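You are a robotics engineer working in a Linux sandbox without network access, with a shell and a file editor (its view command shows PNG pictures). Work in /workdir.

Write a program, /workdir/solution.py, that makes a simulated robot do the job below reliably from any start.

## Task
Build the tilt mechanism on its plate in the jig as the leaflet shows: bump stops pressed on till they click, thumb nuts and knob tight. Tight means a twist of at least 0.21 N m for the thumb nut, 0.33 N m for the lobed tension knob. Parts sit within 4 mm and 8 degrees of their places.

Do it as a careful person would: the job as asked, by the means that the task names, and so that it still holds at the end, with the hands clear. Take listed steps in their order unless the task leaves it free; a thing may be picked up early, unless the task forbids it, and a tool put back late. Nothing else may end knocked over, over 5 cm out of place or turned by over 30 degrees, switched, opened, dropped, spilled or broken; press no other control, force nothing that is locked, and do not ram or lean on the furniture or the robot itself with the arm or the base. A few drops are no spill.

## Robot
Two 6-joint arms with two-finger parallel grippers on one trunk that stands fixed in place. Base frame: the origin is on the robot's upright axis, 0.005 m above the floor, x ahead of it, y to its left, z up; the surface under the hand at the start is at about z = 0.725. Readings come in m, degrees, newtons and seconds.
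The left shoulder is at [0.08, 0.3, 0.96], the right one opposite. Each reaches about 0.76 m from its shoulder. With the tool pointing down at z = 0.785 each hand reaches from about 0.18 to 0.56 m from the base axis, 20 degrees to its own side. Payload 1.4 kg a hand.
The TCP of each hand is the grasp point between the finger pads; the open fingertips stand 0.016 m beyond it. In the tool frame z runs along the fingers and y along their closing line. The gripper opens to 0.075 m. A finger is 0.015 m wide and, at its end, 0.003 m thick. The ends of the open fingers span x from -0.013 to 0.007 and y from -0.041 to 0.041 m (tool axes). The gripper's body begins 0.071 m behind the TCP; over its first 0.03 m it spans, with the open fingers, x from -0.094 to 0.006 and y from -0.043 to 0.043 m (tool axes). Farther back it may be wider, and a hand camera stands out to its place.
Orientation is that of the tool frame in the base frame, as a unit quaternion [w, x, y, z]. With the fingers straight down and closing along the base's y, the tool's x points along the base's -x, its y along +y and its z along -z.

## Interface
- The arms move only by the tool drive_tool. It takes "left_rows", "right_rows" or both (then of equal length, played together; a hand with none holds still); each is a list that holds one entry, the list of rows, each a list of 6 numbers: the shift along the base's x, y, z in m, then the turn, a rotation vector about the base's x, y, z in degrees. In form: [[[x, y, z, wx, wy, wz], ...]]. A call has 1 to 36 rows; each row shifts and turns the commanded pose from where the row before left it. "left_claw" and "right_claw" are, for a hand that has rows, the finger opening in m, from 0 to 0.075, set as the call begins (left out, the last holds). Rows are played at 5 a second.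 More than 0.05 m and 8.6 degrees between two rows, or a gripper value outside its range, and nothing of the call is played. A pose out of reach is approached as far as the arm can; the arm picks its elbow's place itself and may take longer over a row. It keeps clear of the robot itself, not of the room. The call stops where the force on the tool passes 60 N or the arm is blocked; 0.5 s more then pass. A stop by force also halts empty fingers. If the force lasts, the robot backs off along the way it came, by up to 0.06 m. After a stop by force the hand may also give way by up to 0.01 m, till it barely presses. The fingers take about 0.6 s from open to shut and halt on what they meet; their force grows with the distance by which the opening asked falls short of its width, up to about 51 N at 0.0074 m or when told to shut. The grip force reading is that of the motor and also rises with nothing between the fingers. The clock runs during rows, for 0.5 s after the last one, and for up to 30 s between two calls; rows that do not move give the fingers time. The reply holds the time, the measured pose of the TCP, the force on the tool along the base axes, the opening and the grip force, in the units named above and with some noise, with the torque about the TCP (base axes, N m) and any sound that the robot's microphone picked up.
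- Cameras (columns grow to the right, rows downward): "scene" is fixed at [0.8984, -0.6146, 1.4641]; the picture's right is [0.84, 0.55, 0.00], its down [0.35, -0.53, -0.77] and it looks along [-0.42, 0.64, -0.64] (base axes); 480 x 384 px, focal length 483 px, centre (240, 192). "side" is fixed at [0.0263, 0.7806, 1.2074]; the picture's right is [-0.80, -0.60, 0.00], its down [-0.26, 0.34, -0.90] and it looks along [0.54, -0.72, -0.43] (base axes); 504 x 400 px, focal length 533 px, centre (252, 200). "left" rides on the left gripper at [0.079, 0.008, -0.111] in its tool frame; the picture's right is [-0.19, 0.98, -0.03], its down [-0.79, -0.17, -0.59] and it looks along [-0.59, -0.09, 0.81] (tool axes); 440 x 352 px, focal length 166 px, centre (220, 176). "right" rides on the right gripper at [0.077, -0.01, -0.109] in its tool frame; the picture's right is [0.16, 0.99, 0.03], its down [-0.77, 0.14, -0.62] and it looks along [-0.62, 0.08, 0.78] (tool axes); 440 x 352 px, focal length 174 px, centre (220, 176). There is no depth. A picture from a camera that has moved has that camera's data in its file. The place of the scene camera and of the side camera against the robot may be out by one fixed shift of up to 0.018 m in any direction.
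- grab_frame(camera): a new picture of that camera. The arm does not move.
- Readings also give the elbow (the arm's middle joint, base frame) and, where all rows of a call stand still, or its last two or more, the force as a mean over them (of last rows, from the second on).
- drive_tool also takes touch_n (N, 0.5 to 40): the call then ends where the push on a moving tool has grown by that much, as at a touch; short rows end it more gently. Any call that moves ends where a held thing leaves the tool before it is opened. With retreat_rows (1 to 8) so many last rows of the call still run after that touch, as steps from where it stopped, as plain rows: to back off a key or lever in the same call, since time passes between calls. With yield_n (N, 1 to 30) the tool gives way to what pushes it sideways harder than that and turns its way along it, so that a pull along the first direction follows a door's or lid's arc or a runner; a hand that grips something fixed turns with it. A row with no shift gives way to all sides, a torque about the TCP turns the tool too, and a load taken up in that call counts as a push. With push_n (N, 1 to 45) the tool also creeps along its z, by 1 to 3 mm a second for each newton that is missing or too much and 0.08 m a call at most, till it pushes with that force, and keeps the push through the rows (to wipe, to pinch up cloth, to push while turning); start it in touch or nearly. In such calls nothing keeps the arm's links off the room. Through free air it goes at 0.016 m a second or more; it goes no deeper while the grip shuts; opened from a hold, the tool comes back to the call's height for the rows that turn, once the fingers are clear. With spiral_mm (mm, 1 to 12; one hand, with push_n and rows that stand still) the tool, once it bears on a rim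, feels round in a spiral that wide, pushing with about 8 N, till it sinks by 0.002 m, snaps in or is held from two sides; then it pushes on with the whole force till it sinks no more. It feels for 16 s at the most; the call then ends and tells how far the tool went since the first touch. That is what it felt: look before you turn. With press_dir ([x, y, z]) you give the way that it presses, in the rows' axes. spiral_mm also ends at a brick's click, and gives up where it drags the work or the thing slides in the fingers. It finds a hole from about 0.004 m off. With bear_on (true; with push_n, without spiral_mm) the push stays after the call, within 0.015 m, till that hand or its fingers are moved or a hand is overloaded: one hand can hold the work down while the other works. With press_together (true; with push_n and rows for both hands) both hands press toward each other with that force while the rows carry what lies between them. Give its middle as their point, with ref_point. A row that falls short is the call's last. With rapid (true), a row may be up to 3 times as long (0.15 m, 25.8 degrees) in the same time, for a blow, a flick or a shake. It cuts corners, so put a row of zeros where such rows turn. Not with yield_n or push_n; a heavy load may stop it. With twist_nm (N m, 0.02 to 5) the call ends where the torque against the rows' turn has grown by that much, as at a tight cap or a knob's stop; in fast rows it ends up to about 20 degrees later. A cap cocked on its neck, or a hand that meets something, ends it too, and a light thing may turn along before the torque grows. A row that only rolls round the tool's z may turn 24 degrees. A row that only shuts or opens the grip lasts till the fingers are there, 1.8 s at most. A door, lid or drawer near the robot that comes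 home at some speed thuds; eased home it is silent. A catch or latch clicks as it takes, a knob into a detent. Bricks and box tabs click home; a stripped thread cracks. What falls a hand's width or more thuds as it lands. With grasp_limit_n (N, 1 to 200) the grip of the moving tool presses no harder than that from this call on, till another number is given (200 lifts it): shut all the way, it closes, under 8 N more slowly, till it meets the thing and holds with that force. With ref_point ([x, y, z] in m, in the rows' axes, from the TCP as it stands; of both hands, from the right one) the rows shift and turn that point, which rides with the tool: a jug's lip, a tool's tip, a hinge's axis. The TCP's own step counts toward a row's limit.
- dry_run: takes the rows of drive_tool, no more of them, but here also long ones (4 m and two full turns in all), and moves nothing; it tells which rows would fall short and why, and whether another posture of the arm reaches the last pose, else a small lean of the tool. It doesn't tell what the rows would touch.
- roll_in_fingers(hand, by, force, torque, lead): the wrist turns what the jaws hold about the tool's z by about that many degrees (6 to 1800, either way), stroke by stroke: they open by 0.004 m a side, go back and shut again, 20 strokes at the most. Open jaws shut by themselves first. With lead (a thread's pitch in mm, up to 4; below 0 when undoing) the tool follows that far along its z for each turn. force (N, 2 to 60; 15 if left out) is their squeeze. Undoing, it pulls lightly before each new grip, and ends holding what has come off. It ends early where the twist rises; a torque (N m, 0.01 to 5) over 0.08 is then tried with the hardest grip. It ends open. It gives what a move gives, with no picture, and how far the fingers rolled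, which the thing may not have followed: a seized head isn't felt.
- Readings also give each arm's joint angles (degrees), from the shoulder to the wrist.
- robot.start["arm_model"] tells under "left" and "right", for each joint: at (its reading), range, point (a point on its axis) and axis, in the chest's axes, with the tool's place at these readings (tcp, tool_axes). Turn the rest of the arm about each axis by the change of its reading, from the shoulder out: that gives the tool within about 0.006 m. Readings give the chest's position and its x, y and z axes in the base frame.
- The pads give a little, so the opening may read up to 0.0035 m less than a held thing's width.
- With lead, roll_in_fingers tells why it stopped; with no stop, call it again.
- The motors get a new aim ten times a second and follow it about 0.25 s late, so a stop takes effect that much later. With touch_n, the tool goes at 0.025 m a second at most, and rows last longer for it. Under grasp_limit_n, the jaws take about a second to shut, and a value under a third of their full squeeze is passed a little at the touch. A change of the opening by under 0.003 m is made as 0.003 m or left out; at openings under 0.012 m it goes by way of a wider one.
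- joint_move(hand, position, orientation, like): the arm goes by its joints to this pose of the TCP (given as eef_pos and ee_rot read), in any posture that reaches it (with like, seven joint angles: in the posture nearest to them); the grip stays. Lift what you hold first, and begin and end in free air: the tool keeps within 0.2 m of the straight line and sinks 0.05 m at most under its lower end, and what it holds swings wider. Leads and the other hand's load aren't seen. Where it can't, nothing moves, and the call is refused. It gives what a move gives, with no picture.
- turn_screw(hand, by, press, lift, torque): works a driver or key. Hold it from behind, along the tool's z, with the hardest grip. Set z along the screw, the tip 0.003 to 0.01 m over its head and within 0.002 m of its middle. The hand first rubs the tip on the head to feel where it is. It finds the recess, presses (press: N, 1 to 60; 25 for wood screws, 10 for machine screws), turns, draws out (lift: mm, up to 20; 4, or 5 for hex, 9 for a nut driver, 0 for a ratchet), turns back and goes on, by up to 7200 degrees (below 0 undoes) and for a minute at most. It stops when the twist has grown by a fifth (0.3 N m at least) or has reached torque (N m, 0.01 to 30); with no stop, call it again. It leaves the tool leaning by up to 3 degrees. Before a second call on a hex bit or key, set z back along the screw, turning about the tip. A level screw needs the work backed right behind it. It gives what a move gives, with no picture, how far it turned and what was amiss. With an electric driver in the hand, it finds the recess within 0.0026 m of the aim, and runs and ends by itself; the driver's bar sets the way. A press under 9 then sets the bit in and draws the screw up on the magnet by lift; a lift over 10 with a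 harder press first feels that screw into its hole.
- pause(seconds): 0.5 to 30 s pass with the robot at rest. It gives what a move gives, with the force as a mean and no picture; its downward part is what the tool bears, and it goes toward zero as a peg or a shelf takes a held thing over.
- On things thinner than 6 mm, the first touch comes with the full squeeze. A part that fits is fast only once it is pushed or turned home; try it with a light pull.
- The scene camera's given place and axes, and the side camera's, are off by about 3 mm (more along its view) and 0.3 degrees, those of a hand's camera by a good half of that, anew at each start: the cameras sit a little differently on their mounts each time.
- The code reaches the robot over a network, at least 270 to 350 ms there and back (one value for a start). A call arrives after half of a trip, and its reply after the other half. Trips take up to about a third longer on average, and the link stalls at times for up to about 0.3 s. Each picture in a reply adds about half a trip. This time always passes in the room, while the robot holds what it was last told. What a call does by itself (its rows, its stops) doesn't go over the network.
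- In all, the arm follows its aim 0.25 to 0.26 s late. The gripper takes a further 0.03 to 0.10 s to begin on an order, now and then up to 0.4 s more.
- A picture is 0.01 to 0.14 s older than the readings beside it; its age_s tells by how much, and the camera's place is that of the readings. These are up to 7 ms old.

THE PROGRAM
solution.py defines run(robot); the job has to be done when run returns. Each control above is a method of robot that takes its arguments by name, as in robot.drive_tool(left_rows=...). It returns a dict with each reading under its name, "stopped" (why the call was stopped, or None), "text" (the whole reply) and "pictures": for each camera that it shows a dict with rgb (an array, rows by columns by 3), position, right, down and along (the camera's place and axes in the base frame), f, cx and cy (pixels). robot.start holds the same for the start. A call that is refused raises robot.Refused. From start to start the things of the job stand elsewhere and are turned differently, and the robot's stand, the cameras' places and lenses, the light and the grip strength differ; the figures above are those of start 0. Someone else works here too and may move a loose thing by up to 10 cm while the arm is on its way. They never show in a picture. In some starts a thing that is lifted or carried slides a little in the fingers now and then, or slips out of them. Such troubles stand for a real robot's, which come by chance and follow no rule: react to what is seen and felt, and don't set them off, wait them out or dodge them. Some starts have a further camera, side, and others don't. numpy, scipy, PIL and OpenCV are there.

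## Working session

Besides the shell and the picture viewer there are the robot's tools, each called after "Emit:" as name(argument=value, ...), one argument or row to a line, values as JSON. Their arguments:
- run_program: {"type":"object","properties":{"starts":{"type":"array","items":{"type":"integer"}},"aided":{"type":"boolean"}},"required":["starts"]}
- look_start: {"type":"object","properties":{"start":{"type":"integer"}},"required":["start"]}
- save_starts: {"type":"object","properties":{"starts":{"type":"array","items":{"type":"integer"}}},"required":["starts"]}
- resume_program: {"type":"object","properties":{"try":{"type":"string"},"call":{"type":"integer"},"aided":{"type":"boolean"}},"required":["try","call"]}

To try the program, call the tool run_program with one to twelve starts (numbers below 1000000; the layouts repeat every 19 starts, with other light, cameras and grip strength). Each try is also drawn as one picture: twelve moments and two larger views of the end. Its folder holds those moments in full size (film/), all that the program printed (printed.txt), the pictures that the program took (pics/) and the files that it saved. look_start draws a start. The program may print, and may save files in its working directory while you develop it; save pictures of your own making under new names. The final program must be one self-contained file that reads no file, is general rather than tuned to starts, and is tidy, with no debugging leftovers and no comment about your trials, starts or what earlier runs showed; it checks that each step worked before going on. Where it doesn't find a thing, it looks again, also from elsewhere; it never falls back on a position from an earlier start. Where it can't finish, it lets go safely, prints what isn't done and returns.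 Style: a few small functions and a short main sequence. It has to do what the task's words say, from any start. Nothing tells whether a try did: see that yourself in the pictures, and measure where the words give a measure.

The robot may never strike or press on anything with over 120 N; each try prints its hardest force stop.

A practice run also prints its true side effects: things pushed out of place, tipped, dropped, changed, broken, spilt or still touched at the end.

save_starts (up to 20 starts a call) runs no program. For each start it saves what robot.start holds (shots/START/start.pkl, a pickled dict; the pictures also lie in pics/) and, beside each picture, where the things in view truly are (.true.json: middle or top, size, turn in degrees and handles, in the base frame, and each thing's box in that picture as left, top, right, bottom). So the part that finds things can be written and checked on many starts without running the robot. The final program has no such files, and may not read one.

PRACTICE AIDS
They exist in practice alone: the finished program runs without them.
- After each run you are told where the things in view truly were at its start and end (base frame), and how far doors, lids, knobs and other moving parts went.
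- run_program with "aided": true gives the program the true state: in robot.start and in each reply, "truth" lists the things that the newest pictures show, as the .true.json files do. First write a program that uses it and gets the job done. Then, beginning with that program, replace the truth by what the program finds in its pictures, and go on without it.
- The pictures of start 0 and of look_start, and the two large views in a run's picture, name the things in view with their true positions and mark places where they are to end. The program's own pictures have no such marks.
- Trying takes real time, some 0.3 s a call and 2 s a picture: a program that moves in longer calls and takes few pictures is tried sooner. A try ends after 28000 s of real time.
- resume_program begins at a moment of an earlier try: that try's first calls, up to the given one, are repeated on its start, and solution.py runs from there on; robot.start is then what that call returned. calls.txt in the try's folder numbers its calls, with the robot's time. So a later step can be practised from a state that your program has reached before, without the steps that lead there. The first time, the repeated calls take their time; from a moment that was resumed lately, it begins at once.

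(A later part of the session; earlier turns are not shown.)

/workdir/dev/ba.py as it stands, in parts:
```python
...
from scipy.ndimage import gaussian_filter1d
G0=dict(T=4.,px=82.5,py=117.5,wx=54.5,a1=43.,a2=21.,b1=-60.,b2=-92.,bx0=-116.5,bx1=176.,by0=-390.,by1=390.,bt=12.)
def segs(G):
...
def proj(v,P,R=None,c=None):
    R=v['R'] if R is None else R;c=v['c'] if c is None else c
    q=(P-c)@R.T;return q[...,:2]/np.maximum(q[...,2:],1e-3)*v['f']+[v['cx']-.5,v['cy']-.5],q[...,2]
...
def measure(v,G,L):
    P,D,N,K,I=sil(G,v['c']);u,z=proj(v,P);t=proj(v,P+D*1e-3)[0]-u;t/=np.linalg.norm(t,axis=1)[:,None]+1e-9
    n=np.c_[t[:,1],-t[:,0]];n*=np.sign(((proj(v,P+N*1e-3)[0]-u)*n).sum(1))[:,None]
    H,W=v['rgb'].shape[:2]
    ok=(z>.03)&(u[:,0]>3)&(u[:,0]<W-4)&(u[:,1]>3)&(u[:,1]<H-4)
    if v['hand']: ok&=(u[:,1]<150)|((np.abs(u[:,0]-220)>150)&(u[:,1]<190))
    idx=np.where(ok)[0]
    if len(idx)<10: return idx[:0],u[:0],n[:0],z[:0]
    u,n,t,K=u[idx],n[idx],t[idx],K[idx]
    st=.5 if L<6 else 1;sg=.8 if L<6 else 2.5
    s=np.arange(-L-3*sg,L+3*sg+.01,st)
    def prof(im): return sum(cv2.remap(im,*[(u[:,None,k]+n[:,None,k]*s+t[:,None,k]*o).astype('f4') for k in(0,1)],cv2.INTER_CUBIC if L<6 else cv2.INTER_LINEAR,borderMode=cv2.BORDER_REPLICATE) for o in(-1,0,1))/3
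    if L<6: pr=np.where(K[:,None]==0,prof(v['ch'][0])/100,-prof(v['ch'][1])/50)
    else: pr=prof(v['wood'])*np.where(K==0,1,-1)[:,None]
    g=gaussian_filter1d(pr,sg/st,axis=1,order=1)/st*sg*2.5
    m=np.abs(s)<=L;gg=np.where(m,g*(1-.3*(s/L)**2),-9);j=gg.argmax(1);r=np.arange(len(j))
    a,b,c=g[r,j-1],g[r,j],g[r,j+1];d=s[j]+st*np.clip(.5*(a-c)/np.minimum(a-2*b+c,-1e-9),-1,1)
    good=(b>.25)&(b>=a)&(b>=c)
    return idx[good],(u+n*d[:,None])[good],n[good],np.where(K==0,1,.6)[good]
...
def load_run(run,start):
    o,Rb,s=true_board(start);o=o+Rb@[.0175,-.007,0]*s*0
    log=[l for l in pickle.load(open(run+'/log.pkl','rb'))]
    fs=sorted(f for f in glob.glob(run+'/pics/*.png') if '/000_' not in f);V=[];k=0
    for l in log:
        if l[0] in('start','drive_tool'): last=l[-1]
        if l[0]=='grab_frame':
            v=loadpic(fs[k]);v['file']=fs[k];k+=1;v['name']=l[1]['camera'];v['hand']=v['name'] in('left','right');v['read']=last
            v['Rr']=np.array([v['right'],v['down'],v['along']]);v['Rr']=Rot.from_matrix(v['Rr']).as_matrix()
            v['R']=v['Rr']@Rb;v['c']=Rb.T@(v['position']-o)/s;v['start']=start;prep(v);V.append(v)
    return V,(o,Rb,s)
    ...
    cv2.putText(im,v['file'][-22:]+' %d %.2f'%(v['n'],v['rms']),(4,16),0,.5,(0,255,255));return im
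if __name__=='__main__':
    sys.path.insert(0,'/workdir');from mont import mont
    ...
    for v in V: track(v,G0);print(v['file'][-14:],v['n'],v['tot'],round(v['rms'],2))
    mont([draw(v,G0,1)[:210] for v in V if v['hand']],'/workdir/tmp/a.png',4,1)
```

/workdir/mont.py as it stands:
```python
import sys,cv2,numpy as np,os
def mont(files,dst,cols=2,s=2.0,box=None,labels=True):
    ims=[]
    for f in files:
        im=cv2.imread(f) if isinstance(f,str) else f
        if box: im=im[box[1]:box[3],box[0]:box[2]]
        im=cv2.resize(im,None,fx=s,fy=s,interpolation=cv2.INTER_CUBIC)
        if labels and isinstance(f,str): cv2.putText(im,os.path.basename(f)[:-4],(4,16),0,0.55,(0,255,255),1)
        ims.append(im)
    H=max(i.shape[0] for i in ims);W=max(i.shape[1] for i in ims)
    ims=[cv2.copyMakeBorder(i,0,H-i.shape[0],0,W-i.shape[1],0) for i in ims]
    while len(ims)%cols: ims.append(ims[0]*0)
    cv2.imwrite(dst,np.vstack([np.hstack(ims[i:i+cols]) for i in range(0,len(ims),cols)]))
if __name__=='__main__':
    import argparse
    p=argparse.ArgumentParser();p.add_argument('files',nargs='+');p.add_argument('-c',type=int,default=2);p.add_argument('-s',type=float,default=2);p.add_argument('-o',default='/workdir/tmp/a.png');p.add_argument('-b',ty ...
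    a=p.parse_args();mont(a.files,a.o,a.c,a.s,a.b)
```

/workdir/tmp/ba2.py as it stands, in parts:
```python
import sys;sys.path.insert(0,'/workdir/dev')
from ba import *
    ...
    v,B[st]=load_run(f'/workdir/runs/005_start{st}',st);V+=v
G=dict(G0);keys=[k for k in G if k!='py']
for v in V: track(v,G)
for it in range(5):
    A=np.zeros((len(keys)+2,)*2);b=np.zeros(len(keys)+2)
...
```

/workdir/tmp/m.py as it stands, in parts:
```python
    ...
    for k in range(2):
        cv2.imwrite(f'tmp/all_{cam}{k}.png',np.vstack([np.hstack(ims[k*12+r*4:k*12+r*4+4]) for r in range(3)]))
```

View /workdir/runs/006_start3/film.png

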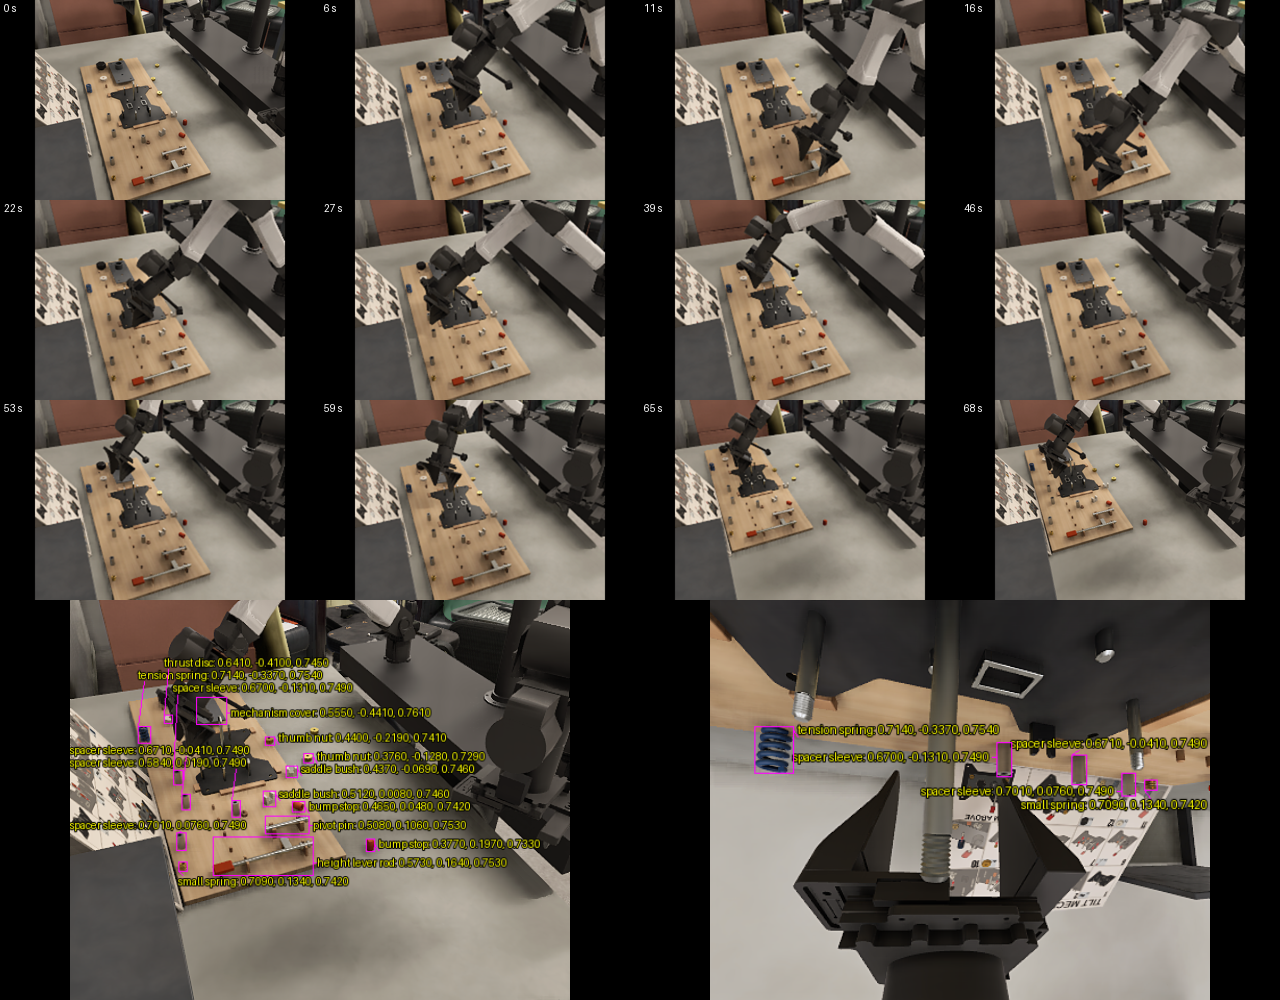

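```bash
cd /workdir
python3 - <<'E'
s=open('dev/ba.py').read()
s=s.replace("G0=dict(T=4.,px=82.5,py=117.5,wx=54.5,a1=43.,a2=21.,b1=-60.,b2=-92.,bx0=-116.5,bx1=176.,by0=-390.,by1=390.,bt=12.)","G0={k:x*115/117.5 for k,x in {'T': 3.72, 'px': 83.14, 'py': 117.5, 'wx': 54.7, 'a1': 45.55, 'a2': 19.65, 'b1': -58.93, 'b2': -90.37, 'bx0': -117.51, 'bx1': 175.66, 'by0': -392.02, 'by1': 392.14, 'bt': 11.}.items()}")
s=s.replace("    good=(b>.25)","    d=d+np.where(K==0,.15,-.15)\n    good=(b>.25)")
s=s.replace("o=o+Rb@[.0175,-.007,0]*s*0","o=o+Rb@[.009,0,0]")
open('dev/ba.py','w').write(s)
s=open('tmp/ba2.py').read()
s=s.replace("G=dict(G0)","v,_=load_run('/workdir/runs/006_start3',3);V+=v[:21]\nG=dict(G0)").replace("range(5)","range(3)")
open('tmp/ba2.py','w').write(s)
E
export OMP_NUM_THREADS=1; python3 tmp/ba2.py | tail -2
cat > tmp/slice.py <<'E'
import sys;sys.path.insert(0,'/workdir/dev');sys.path.insert(0,'/workdir')
from ba import *
from mont import mont
V,B,G=pickle.load(open('/workdir/tmp/ba.pkl','rb'))
def good(v,P,lim=.6):
    if not v['hand'] or v['n']<25 or 'H' not in v: return False
    u,z=proj(v,P)
    if not(z>.03 and 5<u[0]<435 and 5<u[1]<150): return False
    q=(P-v['c'])@v['R'].T;Js=[]
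    for n in np.eye(2):
        gw=np.r_[n,-(n@q[:2])/q[2]]*v['f']/q[2]@v['R'];Js.append(np.r_[-gw,np.cross(gw,P-v['c'])])
    J=np.array(Js);C=J@np.linalg.inv(v['H']+np.eye(6))@J.T
    return np.sqrt(np.trace(C))*z/v['f']*1e3<lim
def sample(v,P):
    u,z=proj(v,P);return cv2.remap(v['rgb'],u[...,0].astype('f4'),u[...,1].astype('f4'),cv2.INTER_CUBIC).astype('f4'),((u[...,1]<160)&(u[...,1]>0)&(u[...,0]>0)&(u[...,0]<439))
def cut(c,a,b,half,K=10,starts=None,el=(0,90),tick=5,gam=.7,lim=.6,az=None):
    "mean picture on plane through c (mm); a: right axis (None = facing camera), b: up axis"
    c=np.array(c,float);hx,hy=half;vv,uu=np.mgrid[-hy*K:hy*K+1,-hx*K:hx*K+1]/K;acc=0;ws=1e-9;n=0
    for v in V:
        if starts and v['start'] not in starts or not good(v,c*1e-3,lim): continue
        d=v['c']-c*1e-3;e=np.degrees(np.arcsin(d[2]/np.linalg.norm(d)))
        if not el[0]<=e<=el[1]: continue
        aa=np.array(a,float) if a is not None else np.array([-d[1],d[0],0])/np.hypot(d[0],d[1])
        w=(v['f']/proj(v,c*1e-3)[1]/1000)**3
        if a is not None: w*=abs(np.cross(aa,b)@d/np.linalg.norm(d))**2
        im,m=sample(v,(c+uu[...,None]*aa-vv[...,None]*np.array(b))*1e-3);acc=acc+im*(m*w)[...,None];ws=ws+m*w;n+=1
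    if n==0: return np.zeros((*uu.shape,3),'u1')
    im=(np.clip(acc/ws[...,None]/255,0,1)**gam*255).astype('u1')[...,::-1].copy()
    for t in range(-hx//tick*tick,hx+1,tick):
        for s in range(-hy//tick*tick,hy+1,tick): cv2.circle(im,((t+hx)*K,(s+hy)*K),2 if t==0 or s==0 else 1,(0,255,0) if t or s else (0,0,255),-1)
    cv2.putText(im,'%g,%g,%g n%d'%(*c,n),(2,12),0,.42,(0,255,255));return im
def plan(c,half=(15,15),**k): return cut(c,[0,-1,0],[1,0,0],half,**k)
def bill(c,half=(15,15),**k): return cut(c,None,[0,0,1],half,**k)
if __name__=='__main__':
    ims=[plan((x,-3,8),(20,15),el=(35,90),K=8) for x in(-29,29)]+[plan((-27,-33,12),(20,15),K=8),plan((27,-33,12),(20,15),K=8),plan((0,27,12),(20,15),K=8)]
    ims+=[plan((x,y,48),(20,15),K=8) for x in(-27,27) for y in(-80,80)]+[plan((0,-34,97),(20,15),K=8)]
    ims+=[plan((x,y,3.7),(20,15),K=8) for x,y in((-27,80),(-27,-80),(0,-34),(-30,51),(67,51))]
    mont(ims,'/workdir/tmp/a.png',5,1)
E
python3 tmp/slice.py
```

```text
bias [-0.0432 -0.3063]
{'T': 3.92, 'px': 81.41, 'py': 115.0, 'wx': 53.61, 'a1': 44.45, 'a2': 19.19, 'b1': -57.59, 'b2': -88.28, 'bx0': -114.74, 'bx1': 171.4, 'by0': -383.03, 'by1': 382.55, 'bt': 9.67} 0.07629470697229382
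```

View /workdir/tmp/a.png

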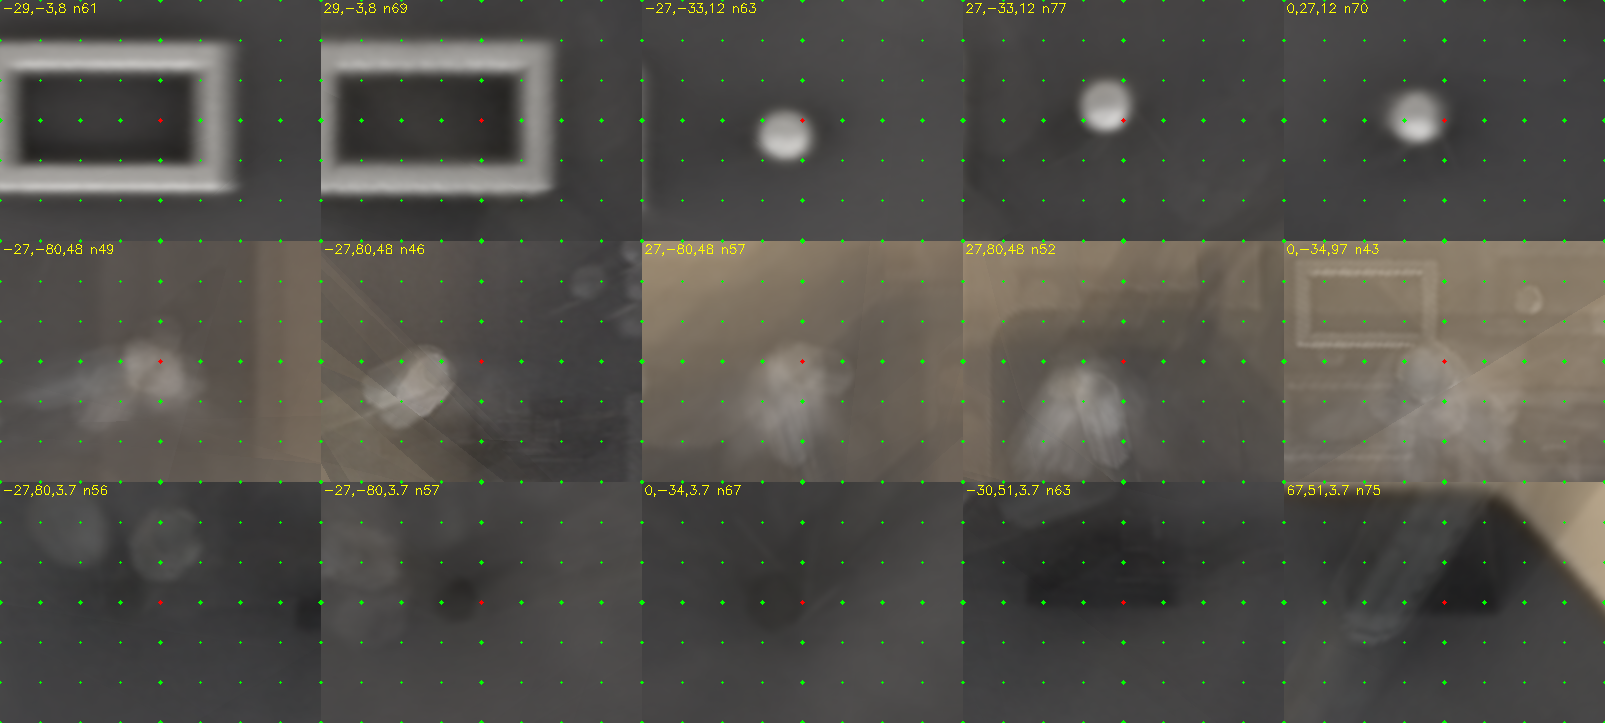

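```bash
cd /workdir && ls -la . dev tmp runs && cat solution.py
```

```text
.:
total 2524
drwxr-xr-x  8 agent agent    4096 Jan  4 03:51 .
drwxr-xr-x 22 root  root     4096 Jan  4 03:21 ..
drwxr-xr-x  3 agent agent    4096 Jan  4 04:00 dev
-rw-r--r--  1 agent agent 2533429 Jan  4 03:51 leaflet.png
-rw-r--r--  1 agent agent    1036 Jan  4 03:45 mont.py
drwxr-xr-x  2 agent agent    4096 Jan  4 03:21 pics
drwxr-xr-x 12 agent agent    4096 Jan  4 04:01 runs
drwxr-xr-x 21 agent agent    4096 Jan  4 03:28 shots
-rw-r--r--  1 agent agent    1327 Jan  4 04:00 solution.py
drwxr-xr-x  3 agent agent    4096 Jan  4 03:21 start0
drwxr-xr-x  2 agent agent    4096 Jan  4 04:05 tmp
-rw-r--r--  1 agent agent     332 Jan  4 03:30 up.py

dev:
total 32
drwxr-xr-x 3 agent agent 4096 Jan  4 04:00 .
drwxr-xr-x 8 agent agent 4096 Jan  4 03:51 ..
drwxr-xr-x 2 agent agent 4096 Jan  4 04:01 __pycache__
-rw-r--r-- 1 agent agent 5577 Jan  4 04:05 ba.py
-rw-r--r-- 1 agent agent 1774 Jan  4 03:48 kin.py
-rw-r--r-- 1 agent agent 1842 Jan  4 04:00 rig0.py
-rw-r--r-- 1 agent agent 1345 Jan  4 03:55 util.py

runs:
total 48
drwxr-xr-x 12 agent agent 4096 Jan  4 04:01 .
drwxr-xr-x  8 agent agent 4096 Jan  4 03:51 ..
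drwxr-xr-x  3 agent agent 4096 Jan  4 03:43 002_start7
drwxr-xr-x  4 agent agent 4096 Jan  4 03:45 003_start0
drwxr-xr-x  4 agent agent 4096 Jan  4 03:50 004_start0
drwxr-xr-x  4 agent agent 4096 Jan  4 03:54 005_start0
drwxr-xr-x  4 agent agent 4096 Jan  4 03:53 005_start13
drwxr-xr-x  4 agent agent 4096 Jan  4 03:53 005_start16
drwxr-xr-x  4 agent agent 4096 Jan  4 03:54 005_start3
drwxr-xr-x  4 agent agent 4096 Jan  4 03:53 005_start7
drwxr-xr-x  4 agent agent 4096 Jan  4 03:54 005_start9
drwxr-xr-x  4 agent agent 4096 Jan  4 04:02 006_start3

tmp:
total 102804
drwxr-xr-x 2 agent agent     4096 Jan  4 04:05 .
drwxr-xr-x 8 agent agent     4096 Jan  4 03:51 ..
-rw-r--r-- 1 agent agent      200 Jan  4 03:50 H_046_left.npy
-rw-r--r-- 1 agent agent      200 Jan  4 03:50 H_048_left.npy
-rw-r--r-- 1 agent agent      200 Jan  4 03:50 H_050_left.npy
-rw-r--r-- 1 agent agent      200 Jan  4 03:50 H_053_left.npy
-rw-r--r-- 1 agent agent      200 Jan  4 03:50 H_055_left.npy
-rw-r--r-- 1 agent agent      200 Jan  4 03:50 H_057_left.npy
-rw-r--r-- 1 agent agent      200 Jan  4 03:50 H_060_left.npy
-rw-r--r-- 1 agent agent      200 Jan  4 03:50 H_062_left.npy
-rw-r--r-- 1 agent agent      200 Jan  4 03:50 H_064_left.npy
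-rw-r--r-- 1 agent agent      200 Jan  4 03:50 H_071_right.npy
-rw-r--r-- 1 agent agent      200 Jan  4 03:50 H_073_right.npy
-rw-r--r-- 1 agent agent      200 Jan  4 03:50 H_076_right.npy
-rw-r--r-- 1 agent agent      200 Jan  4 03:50 H_078_right.npy
-rw-r--r-- 1 agent agent      200 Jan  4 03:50 H_081_right.npy
-rw-r--r-- 1 agent agent      200 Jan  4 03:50 H_083_right.npy
-rw-r--r-- 1 agent agent   656227 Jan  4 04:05 a.png
-rw-r--r-- 1 agent agent  3622265 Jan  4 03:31 all_scene0.png
-rw-r--r-- 1 agent agent  2101512 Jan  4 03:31 all_scene1.png
-rw-r--r-- 1 agent agent  3354588 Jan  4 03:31 all_side0.png
-rw-r--r-- 1 agent agent  1952270 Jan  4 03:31 all_side1.png
-rw-r--r-- 1 agent agent     1682 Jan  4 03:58 arm.py
-rw-r--r-- 1 agent agent     2541 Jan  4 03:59 arm2.py
-rw-r--r-- 1 agent agent  1884806 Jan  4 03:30 b.png
-rw-r--r-- 1 agent agent 91553454 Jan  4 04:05 ba.pkl
-rw-r--r-- 1 agent agent     1305 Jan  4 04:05 ba2.py
-rw-r--r-- 1 agent agent      493 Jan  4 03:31 m.py
-rw-r--r-- 1 agent agent      195 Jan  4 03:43 m2.py
-rw-r--r-- 1 agent agent     1534 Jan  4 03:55 ortho.py
-rw-r--r-- 1 agent agent     2551 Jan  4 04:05 slice.py
-rw-r--r-- 1 agent agent     2424 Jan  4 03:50 sr.py
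-rw-r--r-- 1 agent agent      842 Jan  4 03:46 t.py
-rw-r--r-- 1 agent agent    21512 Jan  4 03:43 true.txt
import sys; sys.path.insert(0,'/workdir/dev')
from rig0 import *
def run(robot):
    g=Rig(robot); t0=time.time()
    tr={t['name']:t for t in robot.start['truth']}
    L=tr['height lever rod'];Rb=rz(L['yaw']+90);s=L['size'][1]/.1776
    o=np.array(L['centre'])-Rb@[.026,.342,.0185]*s
    def view(h,c,lean,dy=0):
        sg=1 if h=='left' else -1
        c=o+Rb@np.array(c)*1e-3
        yaw=np.degrees(np.arctan2(c[1]-0.3*sg,c[0]-0.06))+dy
        R=tool(yaw,lean);p=c-R@[.08,0,-.11]
        if margin(h,p,R)<0: g.say('skip');return
        g.go(h,p,R); g.pic(h)
    g.go('right',[0.3,-0.45,0.95],tool(-30,5))
    h='left'
    view(h,[-100,200,200],40)
    for c,lean,dy in [([-110,345,65],50,0),([-130,300,60],50,15),([-90,380,70],45,-35),([-20,345,75],50,0),([-40,270,75],45,35),([-90,170,80],50,0),([-90,130,75],55,0),([-50,130,75],50,0),([-20,110,80],50,15),([-110,90,70],55,25),([-60,140,120],40,-40),([-100,40,125],55,0),([-70,0,125],55,0),([-60,20,150],35,0)]:
        view(h,c,lean,dy)
    view(h,[-150,200,200],40)
    g.go('left',[0.3,0.45,0.95],tool(30,5))
    h='right'
    view(h,[-100,-200,200],40)
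    for c,lean,dy in [([-90,-170,85],50,-10),([-80,-130,80],55,-20),([-70,-90,125],55,0),([-60,-80,150],35,0),([-130,-290,75],50,0),([-20,-290,85],45,0),([0,-230,85],45,0)]:
        view(h,c,lean,dy)
    g.save()
```

```bash
cd /workdir && for f in dev/util.py dev/kin.py dev/rig0.py dev/ba.py; do echo "#### $f"; cat $f; done
```

```text
#### dev/util.py
import json,numpy as np,cv2,pickle
np.set_printoptions(precision=4,suppress=True,linewidth=170)
def loadpic(f):
    f=f[:-4] if f.endswith('.png') else f
    d=json.load(open(f+'.json')); d={k:(np.array(v) if isinstance(v,list) else v) for k,v in d.items()}
    d['rgb']=cv2.imread(f+'.png')[:,:,::-1].copy(); return d
def ray(p,u,v):
    d=p['along']+p['right']*(u-p['cx'])/p['f']+p['down']*(v-p['cy'])/p['f']; return d/np.linalg.norm(d)
def tri(obs):
    A=np.zeros((3,3));b=np.zeros(3)
    for p,u,v in obs:
        d=ray(p,u,v);M=np.eye(3)-np.outer(d,d);A+=M;b+=M@p['position']
    return np.linalg.solve(A,b)
def onz(p,u,v,z):
    d=ray(p,u,v);return p['position']+d*(z-p['position'][2])/d[2]
import glob
def truth(i):
    seen={}
    for f in glob.glob(f'/workdir/shots/{i}/pics/*.true.json'):
        for t in json.load(open(f))['things']: seen[(t['name'],tuple(t['centre']))]=t
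    return list(seen.values())
def true_board(i):
    "rough board frame from the truth: origin, yaw, scale"
    T={t['name']:t for t in truth(i)}
    s=(T['mechanism cover']['size'][0]+T['height lever rod']['size'][1])/(0.190+0.1776)
    yaw=np.radians(T['height lever rod']['yaw']+90); c,sn=np.cos(yaw),np.sin(yaw); R=np.array([[c,-sn,0],[sn,c,0],[0,0,1]])
    o=np.array(T['height lever rod']['centre'])-R@np.array([0.035,0.342,0.0185])*s
    return o,R,s
#### dev/kin.py
import numpy as np
from scipy.spatial.transform import Rotation as Rot
def rz(a): return Rot.from_euler('z',a,degrees=True).as_matrix()
def ry(a): return Rot.from_euler('y',a,degrees=True).as_matrix()
def rx(a): return Rot.from_euler('x',a,degrees=True).as_matrix()
DOWN=np.diag([-1.,1,-1])
def tool(yaw,lean,side=0):
    "yaw: heading of the hand; lean: fingers point forward by so many degrees"
    return rz(yaw)@rx(side)@ry(-lean)@DOWN
LO=np.array([-148,-88,2,-88,2,-118.]);HI=np.array([173,118,175,88,178,118.])
L1,L2,B2,L3,L4,OFF=0.264,np.hypot(.245,.06),np.arctan2(.06,.245),0.0740,0.1670,0.044
def ik(h,p,R):
    s=1 if h=='left' else -1
    W=np.asarray(p)-R[:,2]*L4-R[:,0]*OFF-[0.06,0.3*s,0.96]
    az=np.arctan2(W[1],W[0]); c,sn=np.cos(az),np.sin(az)
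    Q=np.array([[c,sn,0],[-sn,c,0],[0,0,1]])@R
    z=Q[:,2]; n=np.hypot(z[0],z[2]); u=np.array([z[0],z[2]])/n
    a=np.arctan2(u[0],u[1])%(2*np.pi)
    q5=np.arctan2(z[1],n)
    x0=np.array([u[1],0,-u[0]]); y0=np.cross(z,x0)
    q6=np.arctan2(Q[:,0]@y0,Q[:,0]@x0)
    r,hh=np.hypot(W[0],W[1])-0.02-L3*u[0],W[2]-L3*u[1]
    d=np.hypot(r,hh); ce=(d*d-L1*L1-L2*L2)/(2*L1*L2)
    if abs(ce)>1: return None
    e=np.arccos(ce); q2=np.arctan2(r,hh)-np.arctan2(L2*np.sin(e),L1+L2*np.cos(e)); q3=e+B2
    q=np.degrees([-s*az,q2,q3,a-q2-q3,np.pi/2+s*q5,s*-q6])
    return q
def margin(h,p,R):
    q=ik(h,p,R)
    if q is None: return -99
    return min(np.min(q-LO),np.min(HI-q),q[2]-np.degrees(B2)-15)
def fk(model,q):
    R=np.array(model['tool_axes']).T; p=np.array(model['tcp'])
    for i in range(6,-1,-1):
        if i==2: continue
        Q=Rot.from_rotvec(np.array(model['axis'][i])*np.radians(q[i]-model['at'][i])).as_matrix()
        p=Q@(p-model['point'][i])+model['point'][i]; R=Q@R
    return p+[0,0,0.96],R
#### dev/rig0.py
import numpy as np, time, pickle
from kin import *
class Rig:
    def __init__(s,robot):
        s.r=robot; s.last=robot.start; s.log=[('start',{k:v for k,v in robot.start.items() if k!='pictures'})]
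    def pose(s,h):
        q=s.last[h+'_ee_rot']; return np.array(s.last[h+'_eef_pos']), Rot.from_quat([*q[1:],q[0]]).as_matrix()
    def call(s,name,**k):
        r=getattr(s.r,name)(**k)
        if 'left_eef_pos' in r: s.last=r
        s.log.append((name,k,{a:b for a,b in r.items() if a!='pictures'}))
        return r
    def go(s,h,p,R,claw=None,step=0.03,still=1,**kw):
        p0,R0=s.pose(h); d=np.array(p)-p0; w=Rot.from_matrix(R@R0.T).as_rotvec(degrees=True)
        n=min(34,int(max(np.linalg.norm(d)/step,np.linalg.norm(w)/7))+1)
        rows=[[*(d/n),*(w/n)]]*n+[[0]*6]*still
        k={h+'_rows':[[list(map(float,x)) for x in rows]]}
        if claw is not None: k[h+'_claw']=claw
        r=s.call('drive_tool',**k,**kw)
        p1,R1=s.pose(h)
        s.say('go',h,np.round(p,3),'m%.0f'%margin(h,p,R),'err',np.round((p1-p)*1e3,1),np.round(Rot.from_matrix(R1@R.T).as_rotvec(degrees=True),1),'F',r[h+'_force'],r['stopped'],[l for l in r['text'].split('\n') if 'reach' in l])
        return r
    def rel(s,h,d,w=(0,0,0),n=1,still=0,**kw):
        rows=[[*(np.array(d)/n),*(np.array(w)/n)]]*n+[[0]*6]*still
        p0,R0=s.pose(h)
        r=s.call('drive_tool',**{h+'_rows':[[list(map(float,x)) for x in rows]]},**kw)
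        p1,R1=s.pose(h)
        s.say('rel',h,np.round(np.array(d)*1e3,1),w,'moved',np.round((p1-p0)*1e3,1),np.round(Rot.from_matrix(R1@R0.T).as_rotvec(degrees=True),1),'F',r[h+'_force'],r['stopped'])
        return r
    def pic(s,c):
        r=s.call('grab_frame',camera=c); return r['pictures'][c]
    def save(s): pickle.dump(s.log,open('log.pkl','wb'))
    def say(s,*a): print(*a,file=open('log.txt','a'))
#### dev/ba.py
import sys,glob,pickle;sys.path.insert(0,'/workdir/dev')
from util import *
from scipy.spatial.transform import Rotation as Rot
from scipy.ndimage import gaussian_filter1d
G0={k:x*115/117.5 for k,x in {'T': 3.72, 'px': 83.14, 'py': 117.5, 'wx': 54.7, 'a1': 45.55, 'a2': 19.65, 'b1': -58.93, 'b2': -90.37, 'bx0': -117.51, 'bx1': 175.66, 'by0': -392.02, 'by1': 392.14, 'bt': 11.}.items()}
def segs(G):
    "p0,p1,kind(0 plate,1 board),ztop,zbot,n ; outward normal is right of p0->p1"
    g=type('g',(),G);S=[]
    def add(a,b,t0,t1,kind,n,flip):
        a,b=np.array(a,float),np.array(b,float);a,b=a+(b-a)*t0,a+(b-a)*t1
        if flip: a,b=b*[-1,1],a*[-1,1]
        S.append((a,b,kind,n))
    for f in (0,1):
        add((g.px,g.a1),(g.px,g.py),.04,.36,0,8,f)
        add((g.wx,g.a2),(g.px,g.a1),.08,.92,0,10,f)
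        add((g.wx,g.b1),(g.wx,g.a2),.04,.96,0,22,f)
        add((g.px,g.b2),(g.wx,g.b1),.08,.92,0,12,f)
        add((g.px,g.py),(0,g.py),.12,.36,0,7,f)
        add((0,-g.py),(g.px,-g.py),.64,.88,0,7,f)
    add((g.bx1,g.by0),(g.bx1,g.by1),.005,.995,1,100,0);add((g.bx0,g.by1),(g.bx0,g.by0),.005,.995,1,100,0)
    add((g.bx1,g.by1),(g.bx0,g.by1),.01,.99,1,40,0);add((g.bx0,g.by0),(g.bx1,g.by0),.01,.99,1,40,0)
    P=[];D=[];K=[];I=[]
    for i,(a,b,k,n) in enumerate(S):
        for t in np.linspace(0,1,n): P.append([*(a+(b-a)*t),g.T if k==0 else 0]);D.append([*(b-a)/np.linalg.norm(b-a),0]);K.append(k);I.append(i)
    return np.array(P)*1e-3,np.array(D),np.array(K),np.array(I)
def sil(G,c):
    P,D,K,I=segs(G);N=np.c_[D[:,1],-D[:,0],0*D[:,0]]
    face=((c-P)*N).sum(1)>0
    P=P.copy();P[face&(K==0),2]=0;P[face&(K==1),2]=-G['bt']*1e-3
    return P,D,N,K,I
def proj(v,P,R=None,c=None):
    R=v['R'] if R is None else R;c=v['c'] if c is None else c
    q=(P-c)@R.T;return q[...,:2]/np.maximum(q[...,2:],1e-3)*v['f']+[v['cx']-.5,v['cy']-.5],q[...,2]
def prep(v):
    a=v['rgb'].astype('f4');v['ch']=[a[...,0],a[...,0]-a[...,2]]
    v['wood']=np.clip((a[...,0]-a[...,2])/(a[...,0]+a[...,2]+40)/.2,0,1)
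def measure(v,G,L):
    P,D,N,K,I=sil(G,v['c']);u,z=proj(v,P);t=proj(v,P+D*1e-3)[0]-u;t/=np.linalg.norm(t,axis=1)[:,None]+1e-9
    n=np.c_[t[:,1],-t[:,0]];n*=np.sign(((proj(v,P+N*1e-3)[0]-u)*n).sum(1))[:,None]
    H,W=v['rgb'].shape[:2]
    ok=(z>.03)&(u[:,0]>3)&(u[:,0]<W-4)&(u[:,1]>3)&(u[:,1]<H-4)
    if v['hand']: ok&=(u[:,1]<150)|((np.abs(u[:,0]-220)>150)&(u[:,1]<190))
    idx=np.where(ok)[0]
    if len(idx)<10: return idx[:0],u[:0],n[:0],z[:0]
    u,n,t,K=u[idx],n[idx],t[idx],K[idx]
    st=.5 if L<6 else 1;sg=.8 if L<6 else 2.5
    s=np.arange(-L-3*sg,L+3*sg+.01,st)
    def prof(im): return sum(cv2.remap(im,*[(u[:,None,k]+n[:,None,k]*s+t[:,None,k]*o).astype('f4') for k in(0,1)],cv2.INTER_CUBIC if L<6 else cv2.INTER_LINEAR,borderMode=cv2.BORDER_REPLICATE) for o in(-1,0,1))/3
    if L<6: pr=np.where(K[:,None]==0,prof(v['ch'][0])/100,-prof(v['ch'][1])/50)
    else: pr=prof(v['wood'])*np.where(K==0,1,-1)[:,None]
    g=gaussian_filter1d(pr,sg/st,axis=1,order=1)/st*sg*2.5
    m=np.abs(s)<=L;gg=np.where(m,g*(1-.3*(s/L)**2),-9);j=gg.argmax(1);r=np.arange(len(j))
    a,b,c=g[r,j-1],g[r,j],g[r,j+1];d=s[j]+st*np.clip(.5*(a-c)/np.minimum(a-2*b+c,-1e-9),-1,1)
    d=d+np.where(K==0,.15,-.15)
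    good=(b>.25)&(b>=a)&(b>=c)
    return idx[good],(u+n*d[:,None])[good],n[good],np.where(K==0,1,.6)[good]
def track(v,G,sp=.01,sr=.07,sched=(40,30,20,12,8,5,3,2.5)):
    R0,c0=v['R'].copy(),v['c'].copy()
    for L in sched:
        idx,m,n,w=measure(v,G,L)
        if len(idx)<10: v['n']=0;v['rms']=9;return
        P=sil(G,v['c'])[0][idx]
        for it in range(5):
            q=(P-v['c'])@v['R'].T;u=proj(v,P)[0];r=((u-m)*n).sum(1)
            gq=np.c_[n,-(n*q[:,:2]).sum(1)/q[:,2]]*v['f']/q[:,2:]
            gw=gq@v['R'];J=np.c_[-gw,np.cross(gw,P-v['c'])]
            sc=max(L/6,.4);W=w/(1+(r/sc)**2)/sc**2
            e=np.r_[v['c']-c0,Rot.from_matrix(v['R'].T@R0).as_rotvec()];Pi=np.diag([sp**-2]*3+[sr**-2]*3)
            d=-np.linalg.solve(J.T@(J*W[:,None])+Pi,J.T@(W*r)+Pi@e)
            v['c']=v['c']+d[:3];v['R']=v['R']@Rot.from_rotvec(d[3:]).as_matrix().T
    v['n']=int((np.abs(r)<.7).sum());v['np']=int(((np.abs(r)<.7)&(w==1)).sum());v['rms']=np.median(np.abs(r));v['H']=J.T@(J*W[:,None]);v['tot']=len(r)
def load_run(run,start):
    o,Rb,s=true_board(start);o=o+Rb@[.009,0,0]
    log=[l for l in pickle.load(open(run+'/log.pkl','rb'))]
    fs=sorted(f for f in glob.glob(run+'/pics/*.png') if '/000_' not in f);V=[];k=0
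    for l in log:
        if l[0] in('start','drive_tool'): last=l[-1]
        if l[0]=='grab_frame':
            v=loadpic(fs[k]);v['file']=fs[k];k+=1;v['name']=l[1]['camera'];v['hand']=v['name'] in('left','right');v['read']=last
            v['Rr']=np.array([v['right'],v['down'],v['along']]);v['Rr']=Rot.from_matrix(v['Rr']).as_matrix()
            v['R']=v['Rr']@Rb;v['c']=Rb.T@(v['position']-o)/s;v['start']=start;prep(v);V.append(v)
    return V,(o,Rb,s)
def draw(v,G,s=2):
    im=cv2.resize(v['rgb'][...,::-1],None,fx=s,fy=s,interpolation=cv2.INTER_CUBIC)
    u,z=proj(v,sil(G,v['c'])[0])
    for p in u[z>.02]:
        if np.abs(p).max()<2000: cv2.circle(im,tuple(((p+.5)*s*16-8).astype(int)),16,(0,255,0),-1,cv2.LINE_AA,4)
    cv2.putText(im,v['file'][-22:]+' %d %.2f'%(v['n'],v['rms']),(4,16),0,.5,(0,255,255));return im
if __name__=='__main__':
    sys.path.insert(0,'/workdir');from mont import mont
    V,B=load_run('/workdir/runs/005_start3',3)
    for v in V: track(v,G0);print(v['file'][-14:],v['n'],v['tot'],round(v['rms'],2))
    mont([draw(v,G0,1)[:210] for v in V if v['hand']],'/workdir/tmp/a.png',4,1)
```

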